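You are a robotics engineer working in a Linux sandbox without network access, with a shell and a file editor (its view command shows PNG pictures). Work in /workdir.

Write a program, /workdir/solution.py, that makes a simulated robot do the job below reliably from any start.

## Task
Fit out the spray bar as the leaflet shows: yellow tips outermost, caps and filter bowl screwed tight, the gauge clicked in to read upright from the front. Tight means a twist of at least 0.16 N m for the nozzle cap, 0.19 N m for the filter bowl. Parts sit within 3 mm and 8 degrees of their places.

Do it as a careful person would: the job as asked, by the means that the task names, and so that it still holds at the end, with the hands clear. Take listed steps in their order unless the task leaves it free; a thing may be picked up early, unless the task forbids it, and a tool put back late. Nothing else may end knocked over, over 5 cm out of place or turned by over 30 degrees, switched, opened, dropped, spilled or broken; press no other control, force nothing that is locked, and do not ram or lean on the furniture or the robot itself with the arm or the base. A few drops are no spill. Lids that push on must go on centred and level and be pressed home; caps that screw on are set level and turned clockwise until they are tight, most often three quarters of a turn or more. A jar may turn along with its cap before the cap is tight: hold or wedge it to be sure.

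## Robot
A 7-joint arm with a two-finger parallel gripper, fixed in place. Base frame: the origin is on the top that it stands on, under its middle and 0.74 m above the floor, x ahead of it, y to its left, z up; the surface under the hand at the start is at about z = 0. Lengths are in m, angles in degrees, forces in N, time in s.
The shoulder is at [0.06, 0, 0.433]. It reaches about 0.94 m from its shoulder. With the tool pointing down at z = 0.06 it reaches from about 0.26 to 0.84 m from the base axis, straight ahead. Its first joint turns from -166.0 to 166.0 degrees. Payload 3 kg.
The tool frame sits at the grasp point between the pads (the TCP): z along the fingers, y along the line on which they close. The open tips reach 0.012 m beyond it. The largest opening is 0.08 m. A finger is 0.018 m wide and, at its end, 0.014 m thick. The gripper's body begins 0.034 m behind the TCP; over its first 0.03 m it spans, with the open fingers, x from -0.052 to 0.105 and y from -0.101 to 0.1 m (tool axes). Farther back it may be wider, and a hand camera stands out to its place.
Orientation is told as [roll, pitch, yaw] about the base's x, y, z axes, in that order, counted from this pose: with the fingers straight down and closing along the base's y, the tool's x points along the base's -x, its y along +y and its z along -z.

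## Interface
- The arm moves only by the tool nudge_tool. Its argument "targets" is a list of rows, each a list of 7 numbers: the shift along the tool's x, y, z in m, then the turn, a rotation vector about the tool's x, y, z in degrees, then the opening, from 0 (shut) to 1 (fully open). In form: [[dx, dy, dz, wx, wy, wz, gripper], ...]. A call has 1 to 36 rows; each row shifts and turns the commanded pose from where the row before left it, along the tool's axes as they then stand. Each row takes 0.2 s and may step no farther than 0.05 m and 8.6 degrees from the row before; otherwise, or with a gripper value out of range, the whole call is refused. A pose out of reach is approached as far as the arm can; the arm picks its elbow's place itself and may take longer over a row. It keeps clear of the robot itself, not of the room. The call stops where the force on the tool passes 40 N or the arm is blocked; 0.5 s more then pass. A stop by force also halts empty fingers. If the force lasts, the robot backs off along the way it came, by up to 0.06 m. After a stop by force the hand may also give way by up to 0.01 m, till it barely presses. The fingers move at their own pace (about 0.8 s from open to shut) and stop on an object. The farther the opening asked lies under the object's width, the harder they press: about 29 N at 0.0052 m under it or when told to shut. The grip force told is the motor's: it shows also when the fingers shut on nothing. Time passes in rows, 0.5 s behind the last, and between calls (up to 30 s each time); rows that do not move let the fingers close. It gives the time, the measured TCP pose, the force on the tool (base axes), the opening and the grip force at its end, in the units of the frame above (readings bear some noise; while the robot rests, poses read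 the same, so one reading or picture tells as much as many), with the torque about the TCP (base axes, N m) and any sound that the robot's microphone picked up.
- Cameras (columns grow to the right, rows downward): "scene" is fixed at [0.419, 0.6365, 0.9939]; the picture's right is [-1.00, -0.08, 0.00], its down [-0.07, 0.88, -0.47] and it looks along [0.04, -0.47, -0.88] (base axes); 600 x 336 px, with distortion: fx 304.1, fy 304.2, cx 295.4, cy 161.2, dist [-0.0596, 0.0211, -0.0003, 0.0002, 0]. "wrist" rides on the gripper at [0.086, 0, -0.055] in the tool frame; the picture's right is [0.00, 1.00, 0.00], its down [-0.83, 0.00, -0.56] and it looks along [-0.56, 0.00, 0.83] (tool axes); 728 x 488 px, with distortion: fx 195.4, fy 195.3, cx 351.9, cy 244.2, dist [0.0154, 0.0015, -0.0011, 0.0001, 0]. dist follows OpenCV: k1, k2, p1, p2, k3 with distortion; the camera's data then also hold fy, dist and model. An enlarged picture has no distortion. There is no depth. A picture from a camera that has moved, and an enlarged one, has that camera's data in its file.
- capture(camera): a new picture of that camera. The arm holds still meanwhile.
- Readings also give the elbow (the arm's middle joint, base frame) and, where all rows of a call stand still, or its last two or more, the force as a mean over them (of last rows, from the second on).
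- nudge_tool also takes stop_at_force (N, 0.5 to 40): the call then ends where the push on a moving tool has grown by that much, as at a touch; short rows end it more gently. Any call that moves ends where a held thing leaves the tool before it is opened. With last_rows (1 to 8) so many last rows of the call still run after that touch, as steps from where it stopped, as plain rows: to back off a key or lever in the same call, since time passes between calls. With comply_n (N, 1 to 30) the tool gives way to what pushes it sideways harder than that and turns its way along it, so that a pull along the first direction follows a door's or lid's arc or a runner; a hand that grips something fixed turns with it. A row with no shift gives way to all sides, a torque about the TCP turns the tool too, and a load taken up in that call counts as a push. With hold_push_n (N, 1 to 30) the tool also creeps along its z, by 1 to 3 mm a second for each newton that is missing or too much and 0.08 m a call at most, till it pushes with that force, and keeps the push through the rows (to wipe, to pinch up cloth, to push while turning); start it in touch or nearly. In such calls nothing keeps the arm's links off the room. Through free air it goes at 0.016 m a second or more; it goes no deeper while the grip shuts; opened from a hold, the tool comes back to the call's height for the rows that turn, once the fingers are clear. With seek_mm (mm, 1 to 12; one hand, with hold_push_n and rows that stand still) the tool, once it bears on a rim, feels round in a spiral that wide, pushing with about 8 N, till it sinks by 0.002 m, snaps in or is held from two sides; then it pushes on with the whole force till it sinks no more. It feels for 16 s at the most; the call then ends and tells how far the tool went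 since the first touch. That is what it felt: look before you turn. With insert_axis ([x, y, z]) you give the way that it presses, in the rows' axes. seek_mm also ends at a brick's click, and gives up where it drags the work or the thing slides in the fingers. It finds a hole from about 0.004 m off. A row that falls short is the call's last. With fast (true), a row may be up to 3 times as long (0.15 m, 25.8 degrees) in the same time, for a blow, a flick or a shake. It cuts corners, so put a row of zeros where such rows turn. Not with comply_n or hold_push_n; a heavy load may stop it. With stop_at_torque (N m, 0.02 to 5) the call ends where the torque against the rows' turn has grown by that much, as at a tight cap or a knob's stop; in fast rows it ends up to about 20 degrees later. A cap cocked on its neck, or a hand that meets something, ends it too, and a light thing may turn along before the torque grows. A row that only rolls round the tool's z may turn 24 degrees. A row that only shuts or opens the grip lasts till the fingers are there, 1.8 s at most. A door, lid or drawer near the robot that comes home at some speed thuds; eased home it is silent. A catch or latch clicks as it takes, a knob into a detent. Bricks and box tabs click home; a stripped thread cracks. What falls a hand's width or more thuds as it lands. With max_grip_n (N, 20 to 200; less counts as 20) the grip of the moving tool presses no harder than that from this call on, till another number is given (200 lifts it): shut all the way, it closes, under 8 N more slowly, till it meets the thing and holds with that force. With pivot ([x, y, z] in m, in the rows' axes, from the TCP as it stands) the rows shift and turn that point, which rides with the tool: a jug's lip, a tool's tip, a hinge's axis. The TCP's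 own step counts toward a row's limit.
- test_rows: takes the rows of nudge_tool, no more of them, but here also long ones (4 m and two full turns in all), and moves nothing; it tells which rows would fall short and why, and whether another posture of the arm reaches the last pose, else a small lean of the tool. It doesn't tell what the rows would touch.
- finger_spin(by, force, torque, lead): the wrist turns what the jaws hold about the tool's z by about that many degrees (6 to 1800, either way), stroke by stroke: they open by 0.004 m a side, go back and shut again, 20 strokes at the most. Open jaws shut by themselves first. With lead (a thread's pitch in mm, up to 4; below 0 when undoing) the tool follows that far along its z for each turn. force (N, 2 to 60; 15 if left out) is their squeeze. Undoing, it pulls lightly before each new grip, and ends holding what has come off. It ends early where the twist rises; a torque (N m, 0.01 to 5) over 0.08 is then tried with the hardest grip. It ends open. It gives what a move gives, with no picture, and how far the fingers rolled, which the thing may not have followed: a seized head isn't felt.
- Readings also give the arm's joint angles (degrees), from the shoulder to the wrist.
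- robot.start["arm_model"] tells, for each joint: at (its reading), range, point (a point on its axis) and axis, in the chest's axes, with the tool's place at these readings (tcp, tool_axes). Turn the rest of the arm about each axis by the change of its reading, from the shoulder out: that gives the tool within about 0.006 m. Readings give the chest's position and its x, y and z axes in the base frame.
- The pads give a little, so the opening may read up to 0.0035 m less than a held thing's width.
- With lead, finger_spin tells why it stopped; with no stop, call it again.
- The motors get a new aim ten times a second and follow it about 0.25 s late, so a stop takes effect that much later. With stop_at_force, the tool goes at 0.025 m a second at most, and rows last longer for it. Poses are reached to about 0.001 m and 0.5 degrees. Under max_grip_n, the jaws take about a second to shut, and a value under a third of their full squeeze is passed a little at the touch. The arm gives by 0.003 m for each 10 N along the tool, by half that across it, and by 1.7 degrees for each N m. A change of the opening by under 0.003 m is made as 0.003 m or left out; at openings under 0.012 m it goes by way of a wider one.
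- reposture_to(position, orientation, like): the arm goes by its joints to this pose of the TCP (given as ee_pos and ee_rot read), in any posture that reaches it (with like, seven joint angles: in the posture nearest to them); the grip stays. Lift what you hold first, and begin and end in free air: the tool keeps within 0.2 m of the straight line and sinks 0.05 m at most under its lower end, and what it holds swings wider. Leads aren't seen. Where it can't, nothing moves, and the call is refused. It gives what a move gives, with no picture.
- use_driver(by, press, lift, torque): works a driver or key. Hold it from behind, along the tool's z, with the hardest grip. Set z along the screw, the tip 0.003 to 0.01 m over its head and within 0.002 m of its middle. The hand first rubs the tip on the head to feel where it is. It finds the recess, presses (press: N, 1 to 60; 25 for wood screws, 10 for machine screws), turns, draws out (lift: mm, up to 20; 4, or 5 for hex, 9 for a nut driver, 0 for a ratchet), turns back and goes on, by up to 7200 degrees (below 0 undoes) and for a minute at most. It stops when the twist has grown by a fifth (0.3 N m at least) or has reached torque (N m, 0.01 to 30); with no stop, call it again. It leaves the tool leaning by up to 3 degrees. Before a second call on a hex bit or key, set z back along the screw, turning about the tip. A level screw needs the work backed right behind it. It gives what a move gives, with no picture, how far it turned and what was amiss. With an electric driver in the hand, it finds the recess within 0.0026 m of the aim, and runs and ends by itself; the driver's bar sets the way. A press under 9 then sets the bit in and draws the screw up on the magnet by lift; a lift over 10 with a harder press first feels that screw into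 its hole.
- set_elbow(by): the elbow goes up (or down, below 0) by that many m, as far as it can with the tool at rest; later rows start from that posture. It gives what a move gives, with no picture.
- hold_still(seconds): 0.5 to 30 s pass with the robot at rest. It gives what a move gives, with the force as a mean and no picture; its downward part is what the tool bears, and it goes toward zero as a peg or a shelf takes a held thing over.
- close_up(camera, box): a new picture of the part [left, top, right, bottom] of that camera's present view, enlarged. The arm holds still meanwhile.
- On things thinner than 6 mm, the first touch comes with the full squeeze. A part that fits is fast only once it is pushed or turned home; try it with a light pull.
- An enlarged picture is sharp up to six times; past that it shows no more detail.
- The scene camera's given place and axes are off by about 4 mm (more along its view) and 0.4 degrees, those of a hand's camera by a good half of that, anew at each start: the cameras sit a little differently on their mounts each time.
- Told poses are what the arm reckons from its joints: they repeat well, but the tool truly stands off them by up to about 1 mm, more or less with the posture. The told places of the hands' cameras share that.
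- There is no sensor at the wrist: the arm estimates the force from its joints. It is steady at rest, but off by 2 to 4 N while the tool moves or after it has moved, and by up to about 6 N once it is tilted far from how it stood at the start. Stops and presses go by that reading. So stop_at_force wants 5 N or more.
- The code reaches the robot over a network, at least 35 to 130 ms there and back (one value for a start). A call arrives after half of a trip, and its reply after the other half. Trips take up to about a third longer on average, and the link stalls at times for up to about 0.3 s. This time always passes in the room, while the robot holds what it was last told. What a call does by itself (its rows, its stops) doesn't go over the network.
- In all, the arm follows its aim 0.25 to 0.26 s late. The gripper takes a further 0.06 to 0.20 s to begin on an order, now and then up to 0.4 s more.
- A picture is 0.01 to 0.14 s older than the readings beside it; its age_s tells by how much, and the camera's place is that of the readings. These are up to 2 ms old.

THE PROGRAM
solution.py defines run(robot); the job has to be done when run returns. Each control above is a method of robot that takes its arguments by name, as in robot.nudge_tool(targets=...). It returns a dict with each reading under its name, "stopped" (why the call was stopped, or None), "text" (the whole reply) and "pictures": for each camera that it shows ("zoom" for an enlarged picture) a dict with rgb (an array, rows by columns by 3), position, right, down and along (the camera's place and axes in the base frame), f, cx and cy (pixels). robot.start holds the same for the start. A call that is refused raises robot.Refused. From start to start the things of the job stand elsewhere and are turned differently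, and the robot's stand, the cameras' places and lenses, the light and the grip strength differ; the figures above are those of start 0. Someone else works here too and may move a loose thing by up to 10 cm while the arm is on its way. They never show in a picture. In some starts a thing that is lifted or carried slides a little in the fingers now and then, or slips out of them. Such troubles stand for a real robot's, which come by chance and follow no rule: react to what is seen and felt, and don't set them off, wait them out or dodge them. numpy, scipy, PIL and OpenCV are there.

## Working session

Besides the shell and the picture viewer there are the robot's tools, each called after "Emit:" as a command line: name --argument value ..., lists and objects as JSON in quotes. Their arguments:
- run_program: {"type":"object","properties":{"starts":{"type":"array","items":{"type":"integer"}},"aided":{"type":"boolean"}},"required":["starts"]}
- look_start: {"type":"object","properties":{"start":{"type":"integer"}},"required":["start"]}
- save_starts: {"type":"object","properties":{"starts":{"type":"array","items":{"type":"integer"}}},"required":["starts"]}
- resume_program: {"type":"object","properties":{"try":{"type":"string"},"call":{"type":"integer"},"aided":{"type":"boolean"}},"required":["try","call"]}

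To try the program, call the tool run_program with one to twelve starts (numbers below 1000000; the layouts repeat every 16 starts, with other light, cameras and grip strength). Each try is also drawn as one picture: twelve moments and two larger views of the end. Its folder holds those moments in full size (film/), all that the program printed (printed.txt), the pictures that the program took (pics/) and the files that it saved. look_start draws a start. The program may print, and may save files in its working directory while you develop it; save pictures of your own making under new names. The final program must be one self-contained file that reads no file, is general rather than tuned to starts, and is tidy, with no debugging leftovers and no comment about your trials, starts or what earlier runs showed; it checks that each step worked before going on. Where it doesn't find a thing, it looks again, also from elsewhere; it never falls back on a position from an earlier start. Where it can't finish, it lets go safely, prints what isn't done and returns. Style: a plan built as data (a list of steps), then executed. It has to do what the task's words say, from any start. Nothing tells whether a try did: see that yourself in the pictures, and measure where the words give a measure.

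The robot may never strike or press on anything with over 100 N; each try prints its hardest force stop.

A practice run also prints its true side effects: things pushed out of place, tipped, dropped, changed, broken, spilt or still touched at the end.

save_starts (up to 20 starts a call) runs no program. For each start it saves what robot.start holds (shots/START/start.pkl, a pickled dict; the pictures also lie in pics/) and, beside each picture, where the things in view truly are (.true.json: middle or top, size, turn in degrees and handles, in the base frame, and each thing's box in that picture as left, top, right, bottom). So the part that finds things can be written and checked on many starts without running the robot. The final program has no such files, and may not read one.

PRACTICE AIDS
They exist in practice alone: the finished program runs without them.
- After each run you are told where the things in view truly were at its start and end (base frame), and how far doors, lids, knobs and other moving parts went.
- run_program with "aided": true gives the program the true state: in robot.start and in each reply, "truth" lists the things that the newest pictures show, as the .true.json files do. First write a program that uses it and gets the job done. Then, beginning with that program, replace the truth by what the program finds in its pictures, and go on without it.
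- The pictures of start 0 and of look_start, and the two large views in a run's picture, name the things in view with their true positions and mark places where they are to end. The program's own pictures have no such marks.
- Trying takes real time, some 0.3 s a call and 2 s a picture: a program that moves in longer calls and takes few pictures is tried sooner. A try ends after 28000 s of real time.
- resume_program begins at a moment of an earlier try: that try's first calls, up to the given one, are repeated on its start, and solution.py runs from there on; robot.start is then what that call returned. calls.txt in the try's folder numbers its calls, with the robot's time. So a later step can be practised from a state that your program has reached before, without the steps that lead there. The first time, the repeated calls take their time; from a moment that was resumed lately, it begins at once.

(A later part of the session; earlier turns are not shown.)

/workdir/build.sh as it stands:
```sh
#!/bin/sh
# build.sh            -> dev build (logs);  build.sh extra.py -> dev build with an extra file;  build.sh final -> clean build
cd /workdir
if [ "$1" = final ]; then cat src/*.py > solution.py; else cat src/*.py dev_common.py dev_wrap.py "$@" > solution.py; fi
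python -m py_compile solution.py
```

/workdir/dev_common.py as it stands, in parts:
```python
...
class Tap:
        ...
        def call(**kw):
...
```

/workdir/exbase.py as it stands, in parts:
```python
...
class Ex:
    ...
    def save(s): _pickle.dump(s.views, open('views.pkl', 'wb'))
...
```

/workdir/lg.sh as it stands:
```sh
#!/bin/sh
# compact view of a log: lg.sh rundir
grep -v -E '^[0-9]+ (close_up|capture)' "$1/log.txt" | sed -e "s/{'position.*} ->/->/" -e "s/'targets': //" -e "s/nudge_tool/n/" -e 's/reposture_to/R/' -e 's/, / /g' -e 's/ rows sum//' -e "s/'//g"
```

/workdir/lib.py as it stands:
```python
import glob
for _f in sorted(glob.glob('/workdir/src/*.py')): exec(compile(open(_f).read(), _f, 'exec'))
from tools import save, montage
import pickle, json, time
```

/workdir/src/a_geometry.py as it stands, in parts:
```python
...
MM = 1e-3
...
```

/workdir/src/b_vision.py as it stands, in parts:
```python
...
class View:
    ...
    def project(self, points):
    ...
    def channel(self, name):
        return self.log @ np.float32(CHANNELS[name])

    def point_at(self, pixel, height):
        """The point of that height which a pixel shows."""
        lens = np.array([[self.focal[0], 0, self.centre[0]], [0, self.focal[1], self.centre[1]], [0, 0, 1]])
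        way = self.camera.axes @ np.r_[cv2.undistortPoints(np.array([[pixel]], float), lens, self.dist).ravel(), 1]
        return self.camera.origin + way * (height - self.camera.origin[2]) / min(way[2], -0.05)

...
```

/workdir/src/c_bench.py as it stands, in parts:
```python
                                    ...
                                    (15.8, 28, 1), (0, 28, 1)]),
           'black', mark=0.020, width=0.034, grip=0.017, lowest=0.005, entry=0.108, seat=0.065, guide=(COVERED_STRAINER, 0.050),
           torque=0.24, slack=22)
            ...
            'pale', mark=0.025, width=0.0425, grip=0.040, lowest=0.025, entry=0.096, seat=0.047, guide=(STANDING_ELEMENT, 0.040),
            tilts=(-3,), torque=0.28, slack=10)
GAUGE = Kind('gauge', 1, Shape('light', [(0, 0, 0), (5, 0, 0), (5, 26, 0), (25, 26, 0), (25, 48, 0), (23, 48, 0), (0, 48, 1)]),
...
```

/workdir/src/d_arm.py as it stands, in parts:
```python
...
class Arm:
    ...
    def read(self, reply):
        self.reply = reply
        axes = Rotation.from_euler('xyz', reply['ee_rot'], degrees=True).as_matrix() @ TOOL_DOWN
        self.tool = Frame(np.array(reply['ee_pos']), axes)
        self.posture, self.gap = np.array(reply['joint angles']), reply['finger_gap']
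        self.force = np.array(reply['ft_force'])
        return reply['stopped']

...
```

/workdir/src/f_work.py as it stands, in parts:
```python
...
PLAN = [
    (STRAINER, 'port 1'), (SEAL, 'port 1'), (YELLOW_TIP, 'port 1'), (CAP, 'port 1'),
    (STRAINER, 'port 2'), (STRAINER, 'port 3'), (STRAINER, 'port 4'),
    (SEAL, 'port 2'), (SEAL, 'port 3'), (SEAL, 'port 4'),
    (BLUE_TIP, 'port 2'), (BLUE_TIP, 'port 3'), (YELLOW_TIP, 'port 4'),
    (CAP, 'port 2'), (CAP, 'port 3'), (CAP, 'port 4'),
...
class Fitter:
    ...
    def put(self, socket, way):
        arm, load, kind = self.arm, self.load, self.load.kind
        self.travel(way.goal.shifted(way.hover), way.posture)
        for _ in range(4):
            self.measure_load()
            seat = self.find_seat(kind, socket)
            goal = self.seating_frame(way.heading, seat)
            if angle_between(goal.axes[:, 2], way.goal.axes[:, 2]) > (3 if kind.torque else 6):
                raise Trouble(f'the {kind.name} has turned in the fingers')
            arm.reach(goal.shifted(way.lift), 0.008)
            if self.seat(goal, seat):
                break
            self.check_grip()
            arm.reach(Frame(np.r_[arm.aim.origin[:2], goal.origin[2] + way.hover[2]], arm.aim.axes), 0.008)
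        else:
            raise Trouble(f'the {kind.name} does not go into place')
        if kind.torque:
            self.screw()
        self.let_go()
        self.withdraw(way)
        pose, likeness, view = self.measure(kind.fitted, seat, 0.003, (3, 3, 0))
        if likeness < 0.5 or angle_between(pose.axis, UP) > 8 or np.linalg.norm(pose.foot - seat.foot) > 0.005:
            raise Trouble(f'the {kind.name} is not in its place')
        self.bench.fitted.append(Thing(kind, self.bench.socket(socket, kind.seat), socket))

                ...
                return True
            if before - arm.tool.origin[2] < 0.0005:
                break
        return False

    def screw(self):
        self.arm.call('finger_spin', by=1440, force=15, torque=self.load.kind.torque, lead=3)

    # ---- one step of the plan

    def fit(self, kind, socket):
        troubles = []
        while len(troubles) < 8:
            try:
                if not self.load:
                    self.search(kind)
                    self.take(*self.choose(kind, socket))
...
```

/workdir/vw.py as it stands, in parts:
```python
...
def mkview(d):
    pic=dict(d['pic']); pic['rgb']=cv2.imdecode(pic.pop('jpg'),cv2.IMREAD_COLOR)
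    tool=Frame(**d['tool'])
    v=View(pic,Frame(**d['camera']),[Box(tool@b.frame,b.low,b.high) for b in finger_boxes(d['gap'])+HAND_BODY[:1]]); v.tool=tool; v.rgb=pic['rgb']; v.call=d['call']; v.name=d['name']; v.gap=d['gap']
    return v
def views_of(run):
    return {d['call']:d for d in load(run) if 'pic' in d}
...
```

```bash
cd /workdir; ./lg.sh runs/013_start0 | grep -v identify | awk '/> fit \(yellow/{f=1} f' | grep -v -E '^[0-9]+ R' | cut -c1-260 | sed -e 's/stopped in row.*/STOP/' | tail -42
```

```text
167 n {1 [0.0 0.0 0.0 0.0 0.0 0.0] g 0.0} -> 186.4 [0.0929 -0.2078 0.0178] [0.1 0.3 70.0] F [-1.2 1.1 0.9] T [-0.1 -0.14 0.07] gap 0.0148 29.1   {mean force: [-1.13 1.02 0.87]} 
168 n {1 [0.0 0.0 -3.3 0.0 0.0 0.0] g 0.0} -> 187.2 [0.0931 -0.2081 0.0207] [0.1 0.3 70.0] F [-0.8 1.7 -1.6] T [-0.16 -0.17 0.02] gap 0.0148 28.5    
169 n {4 [0.0 0.0 -68.7 0.0 0.0 0.0] g 0.0} -> 188.7 [0.0927 -0.2081 0.0897] [0.1 0.3 70.0] F [-1.5 1.9 -0.4] T [-0.05 -0.15 0.06] gap 0.0148 29.1    
  # measure_load like 1.00 d[-0.1 0.5 -0.4] P[-0.1 -0.0 17.9]ax[0.005 0.0 -1.0] lean -0.3 tilt 0.1 TRUE tip d[1.3 -1.8 0.5] tilt 0 yaw -103.0
  # way_to_socket (port 1) -> Way(at [470.7 44.6 103.9] h10 l-0 hov[0.0 0.0 23.0] c0.01 q[6.0 20.0 -0.0 151.0 -0.0 9.0 -4.0]) 
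  # > put (port 1 Way(at [470.7 44.6 103.9] h10 l-0 hov[0.0 0.0 23.0] c0.01 q[6.0 20.0 -0.0 151.0 -0.0 9.0 -4.0]))
  # measure_load like 1.00 d[-0.4 0.2 -0.7] P[-0.1 -0.0 17.9]ax[0.005 0.0 -1.0] lean -0.3 tilt 0.2 TRUE tip d[-1.8 -0.6 0.2] tilt 0 yaw -163.0
  # measure SredP[470.8 44.6 50.0]->(P[470.0 45.6 50.3] 0.89) TRUE strainer d[-1.0 -0.6 0.2] tilt 0 yaw 171.0
178 n {2 [0.5 1.1 11.7 0.0 0.0 0.0] g 0.0} -> 199.5 [0.4699 0.0449 0.115] [0.0 0.1 10.0] F [-2.0 4.1 2.1] T [-0.42 -0.18 0.12] gap 0.0148 28.9    
179 n {5 [-0.1 -0.0 14.0 0.0 0.0 0.0] g 0.0 stop_at_force: 7.0} -> 201.4 [0.4705 0.0449 0.1033] [0.0 0.1 10.0] F [0.4 2.7 0.6] T [-0.19 0.05 0.02] gap 0.0148 29.1 STOP
  # seat (F[470.0 45.5 104.1] h10.0 P[470.0 45.6 86.3]) -> True 
180 n {1 [0.0 0.0 0.0 0.0 0.0 0.0] g 32.0} -> 202.6 [0.4705 0.0449 0.1032] [0.0 0.1 10.0] F [0.3 2.8 0.0] T [-0.18 0.05 0.02] gap 0.0317 0.0   {mean force: [0.37 2.75 0.18]} 
181 n {2 [0.0 -0.0 -11.6 0.0 0.0 0.0] g 32.0} -> 203.7 [0.4695 0.0449 0.1148] [0.0 0.0 10.0] F [-1.1 3.9 -1.5] T [-0.28 -0.09 -0.06] gap 0.0317 0.1    
182 n {1 [0.0 -0.0 -12.0 0.0 0.0 0.0] g 32.0} -> 204.5 [0.4695 0.045 0.1268] [0.0 0.2 10.0] F [0.0 2.8 -1.9] T [-0.2 -0.03 -0.03] gap 0.0317 0.1    
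  # measure SyellowP[470.0 45.6 86.3]->(P[469.3 45.0 87.2]ax[-0.019 -0.005 1.0] 1) TRUE tip d[-0.1 0.0 -1.2] tilt 0 yaw -163.0
  # > fit (cap port 1)
  # choose (cap port 1) -> (capP[242.8 -225.4 0.7] Way(at [242.8 -225.4 21.1] h280 l-0 hov[0.0 0.0 71.0] c0.73 q[-28.0 25.0 -5.0 155.0 99.0 2.0 -52.0])) 3.0s
  # > take (capP[242.8 -225.4 0.7] Way(at [242.8 -225.4 21.1] h280 l-0 hov[0.0 0.0 71.0] c0.73 q[-28.0 25.0 -5.0 155.0 99.0 2.0 -52.0]))
185 n {1 [0.0 0.0 0.0 0.0 0.0 0.0] g 45.1} -> 209.9 [0.4696 0.045 0.1266] [0.1 0.4 10.0] F [0.6 2.5 -1.6] T [-0.23 0.02 0.0] gap 0.0447 0.0   {mean force: [0.59 2.46 -1.59]} 
  # notice 3 3 1 2 4 1 1 1
  # measure SdarkP[242.8 -225.4 0.7]->(P[238.2 -226.9 1.6] 0.954) TRUE cap d[1.8 0.9 -1.6] tilt 0 yaw -151.0
192 n {1 [-0.7 -4.7 -0.9 0.0 0.0 0.0] g 45.1} -> 218.0 [0.2382 -0.2271 0.093] [-0.1 -0.1 -80.0] F [-2.8 1.8 0.4] T [-0.2 -0.28 -0.01] gap 0.0447 0.1    
193 n {7 [0.0 0.0 67.3 0.0 0.0 0.0] g 45.1 stop_at_force: 10} -> 221.3 [0.2385 -0.2271 0.0262] [-0.1 0.0 -80.0] F [-3.6 0.7 2.3] T [-0.05 -0.3 0.12] gap 0.0447 0.1    
194 n {1 [0.0 0.0 4.0 0.0 0.0 0.0] g 45.1 stop_at_force: 10} -> 222.1 [0.2385 -0.2273 0.0216] [-0.1 0.0 -80.0] F [-2.9 1.5 1.5] T [-0.27 -0.21 0.08] gap 0.0447 0.1    
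  # measure SdarkP[238.2 -226.9 1.6]->(P[238.6 -226.1 1.1] 0.953) TRUE cap d[1.4 0.1 -1.1] tilt 0 yaw -151.0
197 n {1 [0.0 0.0 0.0 0.0 0.0 0.0] g 0.0} -> 225.0 [0.2383 -0.2273 0.0216] [-0.1 0.0 -80.0] F [-2.7 1.5 1.5] T [-0.27 -0.2 0.07] gap 0.0333 28.8   {mean force: [-2.84 1.51 1.44]} 
198 n {1 [0.0 0.0 -3.1 0.0 0.0 0.0] g 0.0} -> 225.9 [0.238 -0.2272 0.0249] [-0.2 0.0 -80.0] F [-2.1 1.8 0.0] T [-0.21 -0.28 0.05] gap 0.0333 29.3    
199 n {4 [0.0 0.0 -67.3 0.0 0.0 0.0] g 0.0} -> 227.3 [0.2381 -0.2274 0.0924] [-0.1 -0.1 -80.0] F [0.0 2.6 -0.4] T [-0.2 -0.05 0.03] gap 0.0333 29.2    
  # measure_load like 0.97 d[-0.3 0.3 0.1] P[1.1 0.0 20.6]ax[-0.0 -0.0 -1.0] lean 0.0 tilt 0.1 TRUE cap d[1.8 1.3 -1.6] tilt 0 yaw -151.0
  # way_to_socket (port 1) -> Way(at [471.8 44.8 85.6] h10 l0 hov[0.0 0.0 59.0] c0.01 q[6.0 17.0 -0.0 152.0 0.0 11.0 -4.0]) 
  # > put (port 1 Way(at [471.8 44.8 85.6] h10 l0 hov[0.0 0.0 59.0] c0.01 q[6.0 17.0 -0.0 152.0 0.0 11.0 -4.0]))
  # measure_load like 0.93 d[0.1 -0.1 0.4] P[1.1 0.0 20.6]ax[-0.0 -0.0 -1.0] lean 0.0 tilt 0.2 TRUE cap d[-0.9 -0.8 -1.1] tilt 0 yaw -61.0
  # measure SredP[470.8 44.6 50.0]->(P[469.5 45.1 51.1] 0.824) TRUE strainer d[-1.5 -0.1 0.9] tilt 0 yaw 171.0
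208 n {2 [1.1 0.8 10.9 0.0 0.0 0.0] g 0.0} -> 236.8 [0.4703 0.0457 0.1339] [0.0 -0.2 10.0] F [-1.7 3.1 1.7] T [-0.34 -0.21 0.14] gap 0.0333 29.2    
209 n {17 [0.0 0.0 50.0 0.0 0.0 0.0] g 0.0 stop_at_force: 7.0} -> 240.5 [0.4707 0.0451 0.0952] [0.1 -0.2 10.0] F [-1.1 3.0 3.3] T [-0.21 -0.08 0.03] gap 0.033 29.6 STOP
  # seat (F[470.5 45.3 86.7] h10.0 P[469.5 45.1 66.1]) -> True 
  # > screw ()
210 finger_spin {by: 1440 force: 15 torque: 0.24 lead: 3} -> 305.2 [0.4697 0.0454 0.089] [0.3 0.8 -140.9] F [-1.2 2.4 -0.8] T [-0.21 -0.15 0.03] gap 0.051 0.0   {mean force: [-0.99 1.88 -0.78] fingers rolled: 1050.0 strokes: 7} 
211 n {1 [0.0 0.0 0.0 0.0 0.0 0.0] g 45.1} -> 306.3 [0.4697 0.0453 0.0889] [0.3 0.8 -140.9] F [-1.1 2.5 -0.8] T [-0.21 -0.13 0.04] gap 0.045 0.1   {mean force: [-1.16 2.42 -0.86]} 
212 n {6 [0.6 0.2 -43.6 0.0 0.0 0.0] g 45.1} -> 308.3 [0.4692 0.0451 0.1323] [0.3 0.8 -140.9] F [-1.7 2.8 1.0] T [-0.23 -0.18 0.05] gap 0.045 0.0    
213 n {1 [0.2 0.1 -12.0 0.0 0.0 0.0] g 45.1} -> 309.1 [0.4699 0.0453 0.1442] [0.2 0.8 -141.0] F [-0.8 3.2 -0.7] T [-0.23 -0.06 -0.04] gap 0.045 0.0    
  # measure SdarkP[469.5 45.1 66.1]->(P[469.7 42.9 66.7]ax[-0.027 -0.022 0.999] 0.763) TRUE cap d[-0.3 2.4 -0.7] tilt 0 yaw -36.0
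```

```bash
cd /workdir && sed -n '208,212p' runs/013_start0/calls.txt | cut -c1-300; cat > solution.py <<'EOF'
def run(robot):
    print([k for k in robot.start])
    for k in range(3):
        r = robot.finger_spin(by=720, force=15, torque=0.24, lead=3)
        print(r['text'] if k < 1 else (r['stopped'], r['time'], r['ee_pos'], r['ee_rot'], r['fingers rolled'], r['strokes'], r['torque']))
    r = robot.capture(camera='wrist')
    print([t for t in r['truth'] if 'cap' in t['name']][:4])
EOF
```

```text
208 236.8 s nudge_tool
209 240.5 s nudge_tool
210 305.2 s finger_spin
211 306.3 s nudge_tool
212 308.3 s nudge_tool
```

Emit:
resume_program --try "013_start0" --call 210 --aided true

```text
start 0: the program ran to its end; ended at 352 s after 4 calls; force stops 0; side effects: none; picture: runs/014_start0/film.png
truly, at the start (base frame, m): nozzle strainer middle [0.378, 0.166, 0.022], turned 48.0 degrees; nozzle seal middle [0.687, 0.286, 0.017], turned -135.0 degrees; nozzle strainer middle [0.605, 0.024, 0.022], turned 160.0 degrees; nozzle seal middle [0.655, 0.254, 0.017], turned -135.0 degrees; blue spray tip middle [0.196, -0.266, 0.011], turned 174.0 degrees; nozzle strainer middle [0.388, 0.233, 0.022], turned 172.0 degrees; nozzle seal middle [0.623, 0.222, 0.017], turned -135.0 degrees; blue spray tip middle [0.175, -0.215, 0.011], turned -165.0 degrees; nozzle strainer middle [0.829, 0.14, 0.022], turned 47.0 degrees; nozzle seal middle [0.591, 0.19, 0.017], turned -135.0 degrees; yellow spray tip middle [0.056, -0.241, 0.011], turned -132.0 degrees; filter element middle [0.548, 0.387, 0.028], turned -129.0 degrees; nozzle cap middle [0.24, -0.226, 0.014], turned -151.0 degrees; nozzle cap middle [0.14, -0.313, 0.014], turned -141.0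 degrees; nozzle cap middle [0.372, -0.352, 0.014], turned -138.0 degrees; nozzle cap middle [0.294, -0.308, 0.014], turned 63.0 degrees
truly, at the end (base frame, m): nozzle strainer middle [0.378, 0.166, 0.022], turned 48.0 degrees; nozzle seal middle [0.687, 0.286, 0.017], turned -135.0 degrees; yellow spray tip middle [0.469, 0.045, 0.097], turned -163.0 degrees; nozzle seal middle [0.655, 0.254, 0.017], turned -135.0 degrees; blue spray tip middle [0.196, -0.266, 0.011], turned 174.0 degrees; nozzle strainer middle [0.388, 0.233, 0.022], turned 172.0 degrees; nozzle seal middle [0.623, 0.222, 0.017], turned -135.0 degrees; blue spray tip middle [0.175, -0.215, 0.011], turned -165.0 degrees; nozzle strainer middle [0.829, 0.14, 0.022], turned 47.0 degrees; yellow spray tip middle [0.056, -0.241, 0.011], turned -132.0 degrees; filter element middle [0.548, 0.387, 0.028], turned -129.0 degrees; nozzle cap middle [0.469, 0.045, 0.08], turned -88.0 degrees; nozzle cap middle [0.14, -0.313, 0.014], turned -141.0 degrees; nozzle cap middle [0.372, -0.352, 0.014], turned -138.0 degrees; filter bowl middle [0.347, 0.087, 0.023], turned 11.0 degrees; pressure gauge middle [0.223, -0.046, 0.031], turned -135.0 degrees
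['stopped', 'text', 'time', 'ee_pos', 'ee_rot', 'ft_force', 'mean force', 'torque', 'finger_gap', 'gripper_force', 'joint angles', 'elbow', 'chest position', 'chest axes', 'fingers rolled', 'strokes', 'truth', 'pictures', 'arm_model']
time: 328.2
ee_pos: [0.4686, 0.0445, 0.0883]
ee_rot: [-0.6, -0.4, 44.6]
ft_force: [-2.4, 1.6, 0.0]
mean force: [-2.42, 1.62, 0.01]
torque: [-0.16, -0.28, 0.18]
finger_gap: 0.0512
gripper_force: 0.1
joint angles: [2.4, 27.9, 0.9, 149.1, -14.3, 2.3, -27.2]
elbow: [0.2811, 0.01, 0.674]
chest position: [0.0001, 0.0001, 0.433]
chest axes: [[1.0, 0.0, 0.0], [0.0, 1.0, 0.0], [0.0, 0.0, 1.0]]
fingers rolled: 41.0
strokes: 2
stopped: the twist at the wrist rose to the torque asked for
('the twist at the wrist rose to the torque asked for', 340.2, [0.4688, 0.0447, 0.0882], [-0.3, -0.4, 43.8], 0.0, 2, [-0.15, -0.31, 0.09])
('the twist at the wrist rose to the torque asked for', 352.1, [0.4687, 0.0446, 0.088], [-0.2, -0.4, 39.5], 1.0, 2, [-0.14, -0.15, 0.04])
[{'name': 'nozzle cap', 'centre': [0.469, 0.045, 0.08], 'size': [0.034, 0.034, 0.028], 'yaw': -88.0, 'tilt': 0, 'foot_top_z': [0.066, 0.093]}, {'name': 'nozzle cap', 'centre': [0.14, -0.313, 0.014], 'size': [0.034, 0.034, 0.028], 'yaw': -141.0, 'tilt': 0, 'foot_top_z': [0.0, 0.028]}, {'name': 'nozzle cap', 'centre': [0.372, -0.352, 0.014], 'size': [0.034, 0.034, 0.028], 'yaw': -138.0, 'tilt': 0, 'foot_top_z': [0.0, 0.028]}, {'name': 'nozzle cap', 'centre': [0.294, -0.308, 0.014], 'size': [0.034, 0.034, 0.028], 'yaw': 63.0, 'tilt': 0, 'foot_top_z': [0.0, 0.028]}]
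```

```bash
cd /workdir && cat > solution.py <<'EOF'
def run(robot):
    for t in (0.09, 0.13, 0.17, 0.22, 0.28, 0.35, 0.45, 0.6, 0.8, 1.0, 1.3):
        r = robot.finger_spin(by=360, force=15, torque=t, lead=3)
        p = robot.capture(camera='wrist')
        print(t, r['stopped'], r['fingers rolled'], r['strokes'], r['ee_pos'], r['ee_rot'], [l for l in r['text'].split('\n') if l.split(':')[0] not in r or 'sound' in l], [x['yaw'] for x in p['truth'] if 'cap' in x['name'] and x['centre'][2] > .05])
EOF
```

```text
(no output)
```

Emit:
resume_program --try "013_start0" --call 210 --aided true

```text
start 0: the program ran to its end; ended at 534 s after 22 calls; force stops 0; side effects: none; picture: runs/015_start0/film.png
truly, at the start (base frame, m): nozzle strainer middle [0.378, 0.166, 0.022], turned 48.0 degrees; nozzle seal middle [0.687, 0.286, 0.017], turned -135.0 degrees; nozzle strainer middle [0.605, 0.024, 0.022], turned 160.0 degrees; nozzle seal middle [0.655, 0.254, 0.017], turned -135.0 degrees; blue spray tip middle [0.196, -0.266, 0.011], turned 174.0 degrees; nozzle strainer middle [0.388, 0.233, 0.022], turned 172.0 degrees; nozzle seal middle [0.623, 0.222, 0.017], turned -135.0 degrees; blue spray tip middle [0.175, -0.215, 0.011], turned -165.0 degrees; nozzle strainer middle [0.829, 0.14, 0.022], turned 47.0 degrees; nozzle seal middle [0.591, 0.19, 0.017], turned -135.0 degrees; yellow spray tip middle [0.056, -0.241, 0.011], turned -132.0 degrees; filter element middle [0.548, 0.387, 0.028], turned -129.0 degrees; nozzle cap middle [0.24, -0.226, 0.014], turned -151.0 degrees; nozzle cap middle [0.14, -0.313, 0.014], turned -141.0 degrees; nozzle cap middle [0.372, -0.352, 0.014], turned -138.0 degrees; nozzle cap middle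 [0.294, -0.308, 0.014], turned 63.0 degrees
truly, at the end (base frame, m): nozzle strainer middle [0.378, 0.166, 0.022], turned 48.0 degrees; nozzle seal middle [0.687, 0.286, 0.017], turned -135.0 degrees; yellow spray tip middle [0.469, 0.045, 0.097], turned -163.0 degrees; nozzle seal middle [0.655, 0.254, 0.017], turned -135.0 degrees; blue spray tip middle [0.196, -0.266, 0.011], turned 174.0 degrees; nozzle strainer middle [0.388, 0.233, 0.022], turned 172.0 degrees; nozzle seal middle [0.623, 0.222, 0.017], turned -135.0 degrees; blue spray tip middle [0.175, -0.215, 0.011], turned -165.0 degrees; nozzle strainer middle [0.829, 0.14, 0.022], turned 47.0 degrees; yellow spray tip middle [0.056, -0.241, 0.011], turned -132.0 degrees; filter element middle [0.548, 0.387, 0.028], turned -129.0 degrees; nozzle cap middle [0.469, 0.045, 0.08], turned -87.0 degrees; nozzle cap middle [0.14, -0.313, 0.014], turned -141.0 degrees; nozzle cap middle [0.372, -0.352, 0.014], turned -138.0 degrees; filter bowl middle [0.347, 0.087, 0.023], turned 11.0 degrees; pressure gauge middle [0.223, -0.046, 0.031], turned -135.0 degrees
0.09 the twist at the wrist rose to the torque asked for 41.0 2 [0.4688, 0.0447, 0.0883] [-0.5, -0.2, 45.9] [] [-88.0]
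0.13 the twist at the wrist rose to the torque asked for 0.0 2 [0.4688, 0.0447, 0.0882] [-0.2, -0.2, 46.4] [] [-88.0]
0.17 the twist at the wrist rose to the torque asked for 0.0 2 [0.469, 0.0449, 0.0881] [-0.2, -0.2, 46.6] [] [-88.0]
0.22 the twist at the wrist rose to the torque asked for 0.0 2 [0.469, 0.0449, 0.088] [-0.2, -0.3, 46.7] [] [-88.0]
0.28 the twist at the wrist rose to the torque asked for 1.0 2 [0.4691, 0.0449, 0.0879] [-0.2, -0.3, 45.3] [] [-88.0]
0.35 the twist at the wrist rose to the torque asked for 1.0 2 [0.469, 0.0449, 0.0878] [-0.2, -0.5, 43.1] [] [-88.0]
0.45 the twist at the wrist rose to the torque asked for 240.0 4 [0.4688, 0.0448, 0.0897] [0.2, -0.5, -17.7] [] [-83.0]
0.6 the twist at the wrist rose to the torque asked for 218.0 4 [0.469, 0.0449, 0.0927] [0.5, 0.2, -44.0] [] [-88.0]
0.8 it turns too hard, or the strokes slip, at about 0.67 N m 114.0 4 [0.4702, 0.0448, 0.094] [0.0, -0.2, 3.9] [] [-88.0]
1.0 it turns too hard, or the strokes slip, at about 0.65 N m 164.0 4 [0.4691, 0.0448, 0.0949] [0.4, -0.9, 1.9] [] [-87.0]
1.3 it turns too hard, or the strokes slip, at about 0.68 N m 206.0 4 [0.4691, 0.0443, 0.0974] [0.3, -0.3, -29.5] [] [-87.0]
```

```bash
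cd /workdir
python vw.py runs/013_start0 175 177 184 205 207 215 -g
```

```text
(no output)
```

View /workdir/v/a.png

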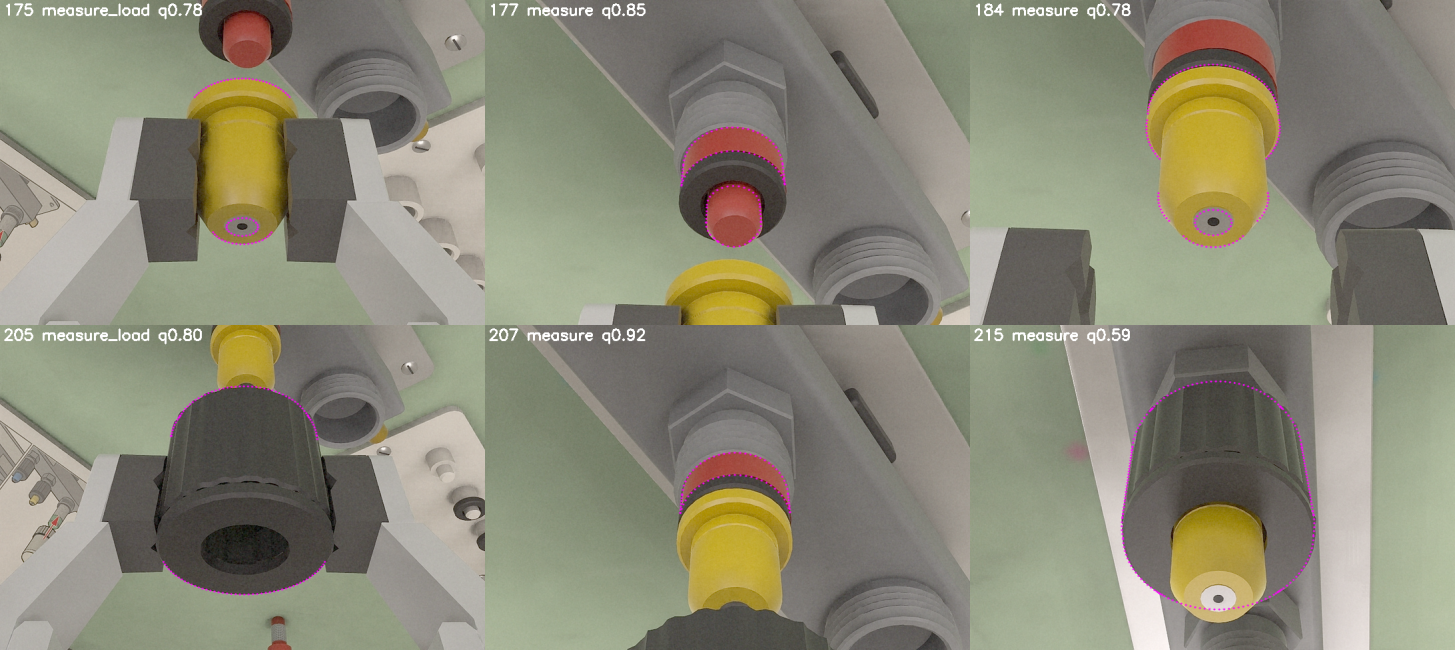

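```bash
cd /workdir && python - <<'EOF'
s=open('src/f_work.py').read()
a=s.index("    def screw("); b=s.index("    # ---- one step of the plan")
s=s[:a]+'''    def screw(self, kind):
        """Turns a part until the twist is reached twice over, the second time without its turning on."""
        for _ in range(6):
            stopped = self.arm.call('finger_spin', by=1440, force=15, torque=kind.torque, lead=3)
            if stopped and 'twist' in stopped and self.arm.reply['fingers rolled'] < 10:
                return True
        return False

'''+s[b:]
s=s.replace("            self.screw()\n","            self.screw(kind)\n")
open('src/f_work.py','w').write(s)
EOF
sed -i 's/torque=0.24/torque=0.28/; s/torque=0.28, slack=10/torque=0.32, slack=10/; s/seat=0.065, guide/seat=0.0655, guide/' src/c_bench.py
cat > x_last.py <<'EOF'
PLAN[:] = [PLAN[-1]] + PLAN[-3:-1]
EOF
./build.sh x_last.py
```

```text
(no output)
```

Emit:
run_program --starts '[0]' --aided true

```text
start 0: the program ran to its end; ended at 181 s after 179 calls; force stops 0; side effects: sb gauge is still touched; picture: runs/016_start0/film.png
truly, at the start (base frame, m): nozzle strainer middle [0.378, 0.166, 0.022], turned 48.0 degrees; nozzle seal middle [0.687, 0.286, 0.017], turned -135.0 degrees; nozzle strainer middle [0.605, 0.024, 0.022], turned 160.0 degrees; nozzle seal middle [0.655, 0.254, 0.017], turned -135.0 degrees; blue spray tip middle [0.196, -0.266, 0.011], turned 174.0 degrees; nozzle strainer middle [0.388, 0.233, 0.022], turned 172.0 degrees; nozzle seal middle [0.623, 0.222, 0.017], turned -135.0 degrees; blue spray tip middle [0.175, -0.215, 0.011], turned -165.0 degrees; nozzle strainer middle [0.829, 0.14, 0.022], turned 47.0 degrees; nozzle seal middle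 [0.591, 0.19, 0.017], turned -135.0 degrees; yellow spray tip middle [0.056, -0.241, 0.011], turned -132.0 degrees; filter element middle [0.548, 0.387, 0.028], turned -129.0 degrees; nozzle cap middle [0.24, -0.226, 0.014], turned -151.0 degrees; nozzle cap middle [0.14, -0.313, 0.014], turned -141.0 degrees; nozzle cap middle [0.372, -0.352, 0.014], turned -138.0 degrees; nozzle cap middle [0.294, -0.308, 0.014], turned 63.0 degrees
truly, at the end (base frame, m): nozzle strainer middle [0.378, 0.166, 0.022], turned 48.0 degrees; nozzle seal middle [0.687, 0.286, 0.017], turned -135.0 degrees; nozzle strainer middle [0.605, 0.024, 0.022], turned 160.0 degrees; nozzle seal middle [0.655, 0.254, 0.017], turned -135.0 degrees; blue spray tip middle [0.196, -0.266, 0.011], turned 174.0 degrees; nozzle strainer middle [0.388, 0.233, 0.022], turned 172.0 degrees; nozzle seal middle [0.623, 0.222, 0.017], turned -135.0 degrees; blue spray tip middle [0.175, -0.215, 0.011], turned -165.0 degrees; nozzle strainer middle [0.829, 0.14, 0.022], turned 47.0 degrees; nozzle seal middle [0.591, 0.19, 0.017], turned -135.0 degrees; yellow spray tip middle [0.056, -0.241, 0.011], turned -132.0 degrees; filter element middle [0.548, 0.387, 0.028], turned -129.0 degrees; nozzle cap middle [0.24, -0.226, 0.014], turned -151.0 degrees; nozzle cap middle [0.14, -0.313, 0.014], turned -141.0 degrees; nozzle cap middle [0.372, -0.352, 0.014], turned -138.0 degrees; nozzle cap middle [0.294, -0.308, 0.014], turned 63.0 degrees
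Stopped because the gauge's needle was not seen. Not done: gauge on coupler, filter element on neck, filter bowl on neck
```

```bash
cd /workdir && cat > sh.sh <<'EOF'
#!/bin/sh
# sh.sh run [from-pattern] : notes and nudges, short
./lg.sh "$1" | grep -v identify | awk -v p="${2:-.}" '$0~p{f=1} f' | grep -v -E '^[0-9]+ R' | sed -e 's/stopped in row.*/STOP/' -e 's/ T \[[^]]*\]//' -e 's/{mean force[^]]*\]//' -e 's/0\.0 0\.0 0\.0\]/]/' | cut -c1-210
EOF
chmod +x sh.sh; ./sh.sh runs/016_start0 '> fit' | head -32; python vw.py runs/016_start0
```

```text
  # > fit (gauge coupler)
  # choose (gauge coupler) -> (gaugeP[224.7 -46.8 7.1] Way(at [226.3 -47.4 50.0] h340 l-30 hov[22.0 -8.0 65.0] c0.81 q[-20.0 12.0 2.0 169.0 2.0 29.0 1.0])) 9.2s
  # > take (gaugeP[224.7 -46.8 7.1] Way(at [226.3 -47.4 50.0] h340 l-30 hov[22.0 -8.0 65.0] c0.81 q[-20.0 12.0 2.0 169.0 2.0 29.0 1.0]))
95 n {1 [0.0 0.0 0.0 ] g 61.0} -> 90.7 [0.1989 -0.332 0.2999] [0.0 14.9 -67.1] F [-0.2 1.5 0.6] gap 0.0611 0.0   } 
  # notice 4 4 2 2 4 1 1 1
  # measure SlightP[224.7 -46.8 7.1]->(P[222.7 -46.1 9.4] 0.776) TRUE gauge d[0.3 0.1 -2.4] tilt 0 yaw -135.0
101 n {1 [3.0 -0.1 -0.9 ] g 61.0} -> 96.7 [0.2464 -0.055 0.1169] [0.0 30.0 -19.9] F [1.7 0.7 -1.8] gap 0.0611 0.0    
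102 n {5 [0.0 -0.0 47.2 ] g 61.0 stop_at_force: 10} -> 99.2 [0.2239 -0.047 0.0764] [0.0 30.1 -19.9] F [1.2 0.2 0.3] gap 0.0611 0.0    
103 n {6 [-12.0 0.0 20.8 ] g 61.0 stop_at_force: 10} -> 101.0 [0.2237 -0.0469 0.0519] [0.0 30.0 -19.9] F [-1.6 -0.1 2.2] gap 0.0611 0.0    
  # measure SlightP[222.7 -46.1 9.4]->(P[223.6 -46.8 9.2] 0.793) TRUE gauge d[-0.6 0.8 -2.2] tilt 0 yaw -135.0
106 n {1 [-1.1 -0.3 -0.4 ] g 61.0 stop_at_force: 10} -> 103.2 [0.2252 -0.0478 0.0521] [0.0 30.0 -19.9] F [-1.3 0.1 2.1] gap 0.0611 0.1    
107 n {1 [0.0 0.0 0.0 ] g 0.0} -> 104.9 [0.2253 -0.0478 0.0521] [0.0 30.0 -19.9] F [-1.7 0.5 1.5] gap 0.0491 29.0   } 
108 n {3 [11.0 0.0 -19.0 ] g 0.0} -> 106.2 [0.2245 -0.0475 0.0738] [0.0 30.0 -19.9] F [-2.5 2.9 -1.2] gap 0.0491 29.0    
109 n {3 [0.0 -0.0 -47.2 ] g 0.0} -> 107.4 [0.2467 -0.0552 0.1152] [0.1 30.0 -19.9] F [-1.1 0.9 -1.7] gap 0.0491 28.7    
  # measure_load like 0.78 d[-0.4 -0.1 0.3] P[-19.9 0.0 38.1]ax[0.5 0.0 -0.866] lean -30.0 tilt 0.1 TRUE gauge d[-1.2 0.7 -2.0] tilt 0 yaw -135.0 needle 224.9
  # way_to_socket (coupler) -> Way(at [287.4 -142.3 90.9] h340 l-30 hov[0.0 0.0 34.0] c0.08 q[-27.0 15.0 -3.0 157.0 -7.0 38.0 -4.0]) 
  # > put (coupler Way(at [287.4 -142.3 90.9] h340 l-30 hov[0.0 0.0 34.0] c0.08 q[-27.0 15.0 -3.0 157.0 -7.0 38.0 -4.0]))
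  # measure_load like 0.56 d[-0.6 0.1 -0.4] P[-10.4 -0.0 42.1]ax[0.381 0.002 -0.924] lean -22.4 tilt 7.6 TRUE gauge d[6.1 -2.0 -2.7] tilt 0 yaw -135.0 needle 207.7
  # measure SdarkP[285.8 -141.7 65.0]->(P[291.6 -135.9 65.1] 0.0191) TRUE none
  # !! TROUBLE in put the gauge has turned in the fingers
  # > recover (the gauge has turned in the fingers)
  # way_to_socket (coupler) -> Way(at [292.2 -142.1 90.9] h357 l-22 hov[5.0 -0.0 34.0] c0.23 q[-18.0 13.0 -10.0 162.0 -16.0 27.0 -10.0]) 
  # > put (coupler Way(at [292.2 -142.1 90.9] h357 l-22 hov[5.0 -0.0 34.0] c0.23 q[-18.0 13.0 -10.0 162.0 -16.0 27.0 -10.0]))
  # measure_load like 0.65 d[-0.1 -0.0 -0.2] P[-10.4 -0.0 42.1]ax[0.381 0.002 -0.924] lean -22.4 tilt 0.2 TRUE gauge d[6.3 -0.2 -1.9] tilt 7 yaw -118.0 needle 225.1
  # measure SdarkP[285.8 -141.7 65.0]->(P[284.3 -141.3 65.1] 0.599) TRUE none
123 n {2 [1.4 0.4 13.4 -0.1 -0.0 0.3] g 0.0} -> 118.7 [0.291 -0.1415 0.1133] [0.3 22.5 -2.6] F [-1.5 2.3 0.2] gap 0.0491 28.9    
124 n {9 [-9.5 -0.0 23.1 ] g 0.0 stop_at_force: 30.0} -> 120.4 [0.2912 -0.142 0.1107] [0.3 22.6 -2.6] F [0.2 3.0 -0.4] gap 0.0491 29.1 STOP
125 n {8 [-8.7 -0.1 21.0 0.1 -0.2 0.2] g 0.0 stop_at_force: 30.0} -> 122.2 [0.2944 -0.142 0.1075] [0.4 22.6 -2.6] F [-1.7 1.4 0.8] gap 0.0494 29.4 STOP
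126 n {7 [-7.5 -0.1 18.0 0.2 -0.2 0.2] g 0.0 stop_at_force: 30.0} -> 123.7 [0.2947 -0.1422 0.107] [0.5 22.9 -2.6] F [-3.0 1.9 1.8] gap 0.0494 29.0 STOP
127 n {7 [-7.3 -0.1 17.5 0.3 -0.5 0.2] g 0.0 stop_at_force: 30.0} -> 125.3 [0.2945 -0.142 0.1065] [0.0 22.4 -2.8] F [-2.5 2.2 -0.8] gap 0.0494 28.7 STOP
  # seat (F[290.8 -141.6 91.0] h357.2 P[284.3 -141.3 48.1]) -> False 
128 n {3 [7.1 0.0 -17.1 ] g 0.0} -> 126.5 [0.2941 -0.1421 0.1247] [0.0 22.3 -2.8] F [-2.0 2.1 -1.5] gap 0.0494 29.1    
6:survey 11:survey 16:survey 20:look_at 50:sight_soc 52:sight_soc 56:look_at 74:sight_soc 76:sight_soc 78:sight_soc 80:sight_soc 82:sight_soc 84:sight_soc 88:look_at 94:sight_soc 98:take 100:measure 105:measure 111:measure_l 115:measure_l 117:measure 120:measure_l 122:measure 130:measure_l 132:measure 137:measure_l 139:measure 148:measure_l 150:measure 153:measure_l 155:measure 164:measure_l 167:measure_l 170:measure_l 173:measure_l 176:measure_l 179:measure_l
```

```bash
cd /workdir && python vw.py runs/016_start0 100 105 111 115 117 122
```

```text
(no output)
```

View /workdir/v/a.png

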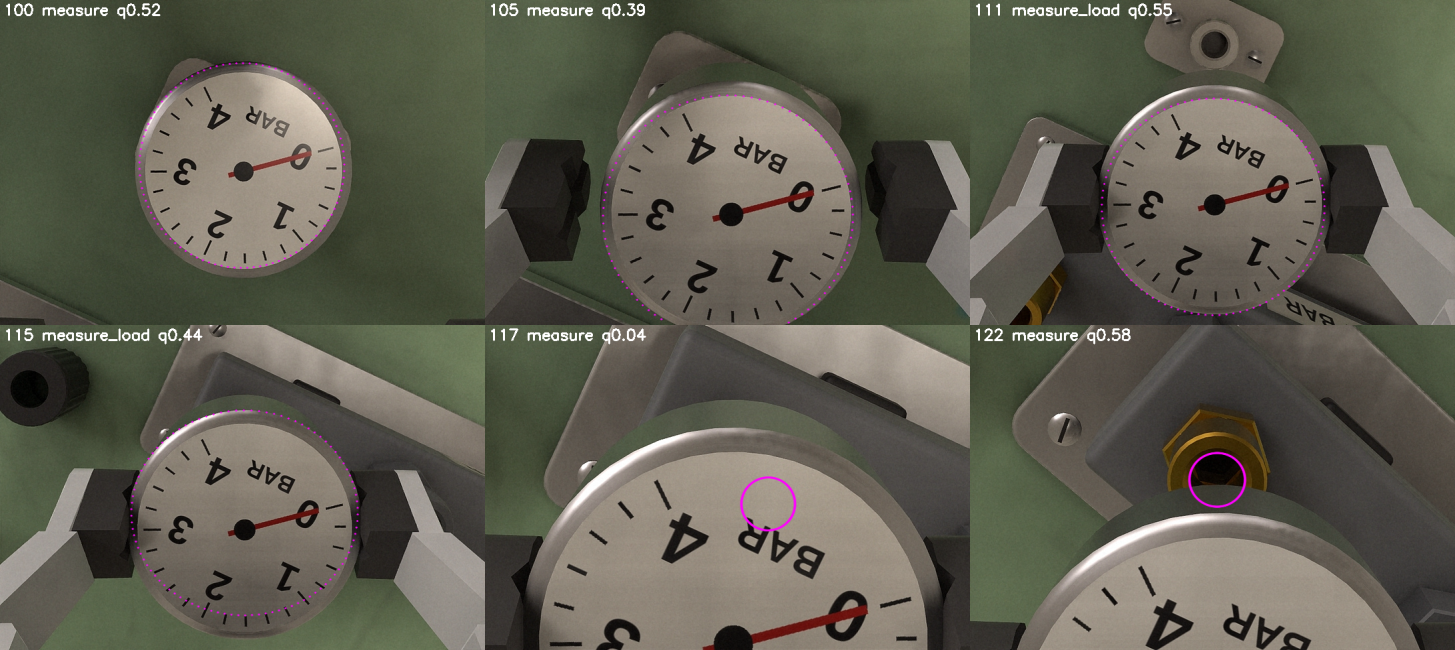

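```bash
cd /workdir && cat > t8.py <<'EOF'
from vw import *
R='runs/016_start0'; V=views_of(R)
va,vb=mkview(V[100]),mkview(V[105])
# triangulate hub
def blob(v,p):
    im=v.channel('dark'); x,y=p; w=30; sub=im[y-w:y+w,x-w:x+w]; m=sub>(sub.max()+np.median(sub))/2+.2
    m=ndimage.binary_opening(m,iterations=6); c=ndimage.center_of_mass(m); return np.array([c[1]+x-w,c[0]+y-w])
pa,pb=blob(va,(366,257)),blob(vb,(369,321))
for z in np.arange(.052,.060,.001): print(round(z,3),np.round((va.point_at(pa,z))*1e3,2),np.round(vb.point_at(pb,z)*1e3,2))
z=min(np.arange(.05,.06,.0001),key=lambda z:np.linalg.norm(va.point_at(pa,z)-vb.point_at(pb,z))); c=va.point_at(pa,z); print(c)
ims=[]
for v in (va,vb):
    a=np.radians(np.arange(0,360,.25)); r=np.arange(0,27,.1)*MM
    P=c+np.stack([np.cos(a)[None]*r[:,None],np.sin(a)[None]*r[:,None],0*a[None]*r[:,None]],-1)
    im=cv2.remap(v.rgb,np.float32(v.project(P)),None,cv2.INTER_CUBIC); im=np.ascontiguousarray(im)
    for k in range(0,270,50): im[k,::8]=(0,255,0)
    ims.append(im)
save('v/a.png',np.vstack(ims))
EOF
python t8.py
```

```text
0.052 [224.54 -46.37  52.  ] [225.61 -46.85  52.  ]
0.053 [224.42 -46.32  53.  ] [225.12 -46.68  53.  ]
0.054 [224.3  -46.28  54.  ] [224.63 -46.51  54.  ]
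0.055 [224.18 -46.24  55.  ] [224.13 -46.34  55.  ]
0.056 [224.06 -46.2   56.  ] [223.64 -46.17  56.  ]
0.057 [223.94 -46.16  57.  ] [223.14 -46.01  57.  ]
0.058 [223.81 -46.11  58.  ] [222.65 -45.84  58.  ]
0.059 [223.69 -46.07  59.  ] [222.16 -45.67  59.  ]
[ 0.22417791 -0.0462398   0.055     ]
```

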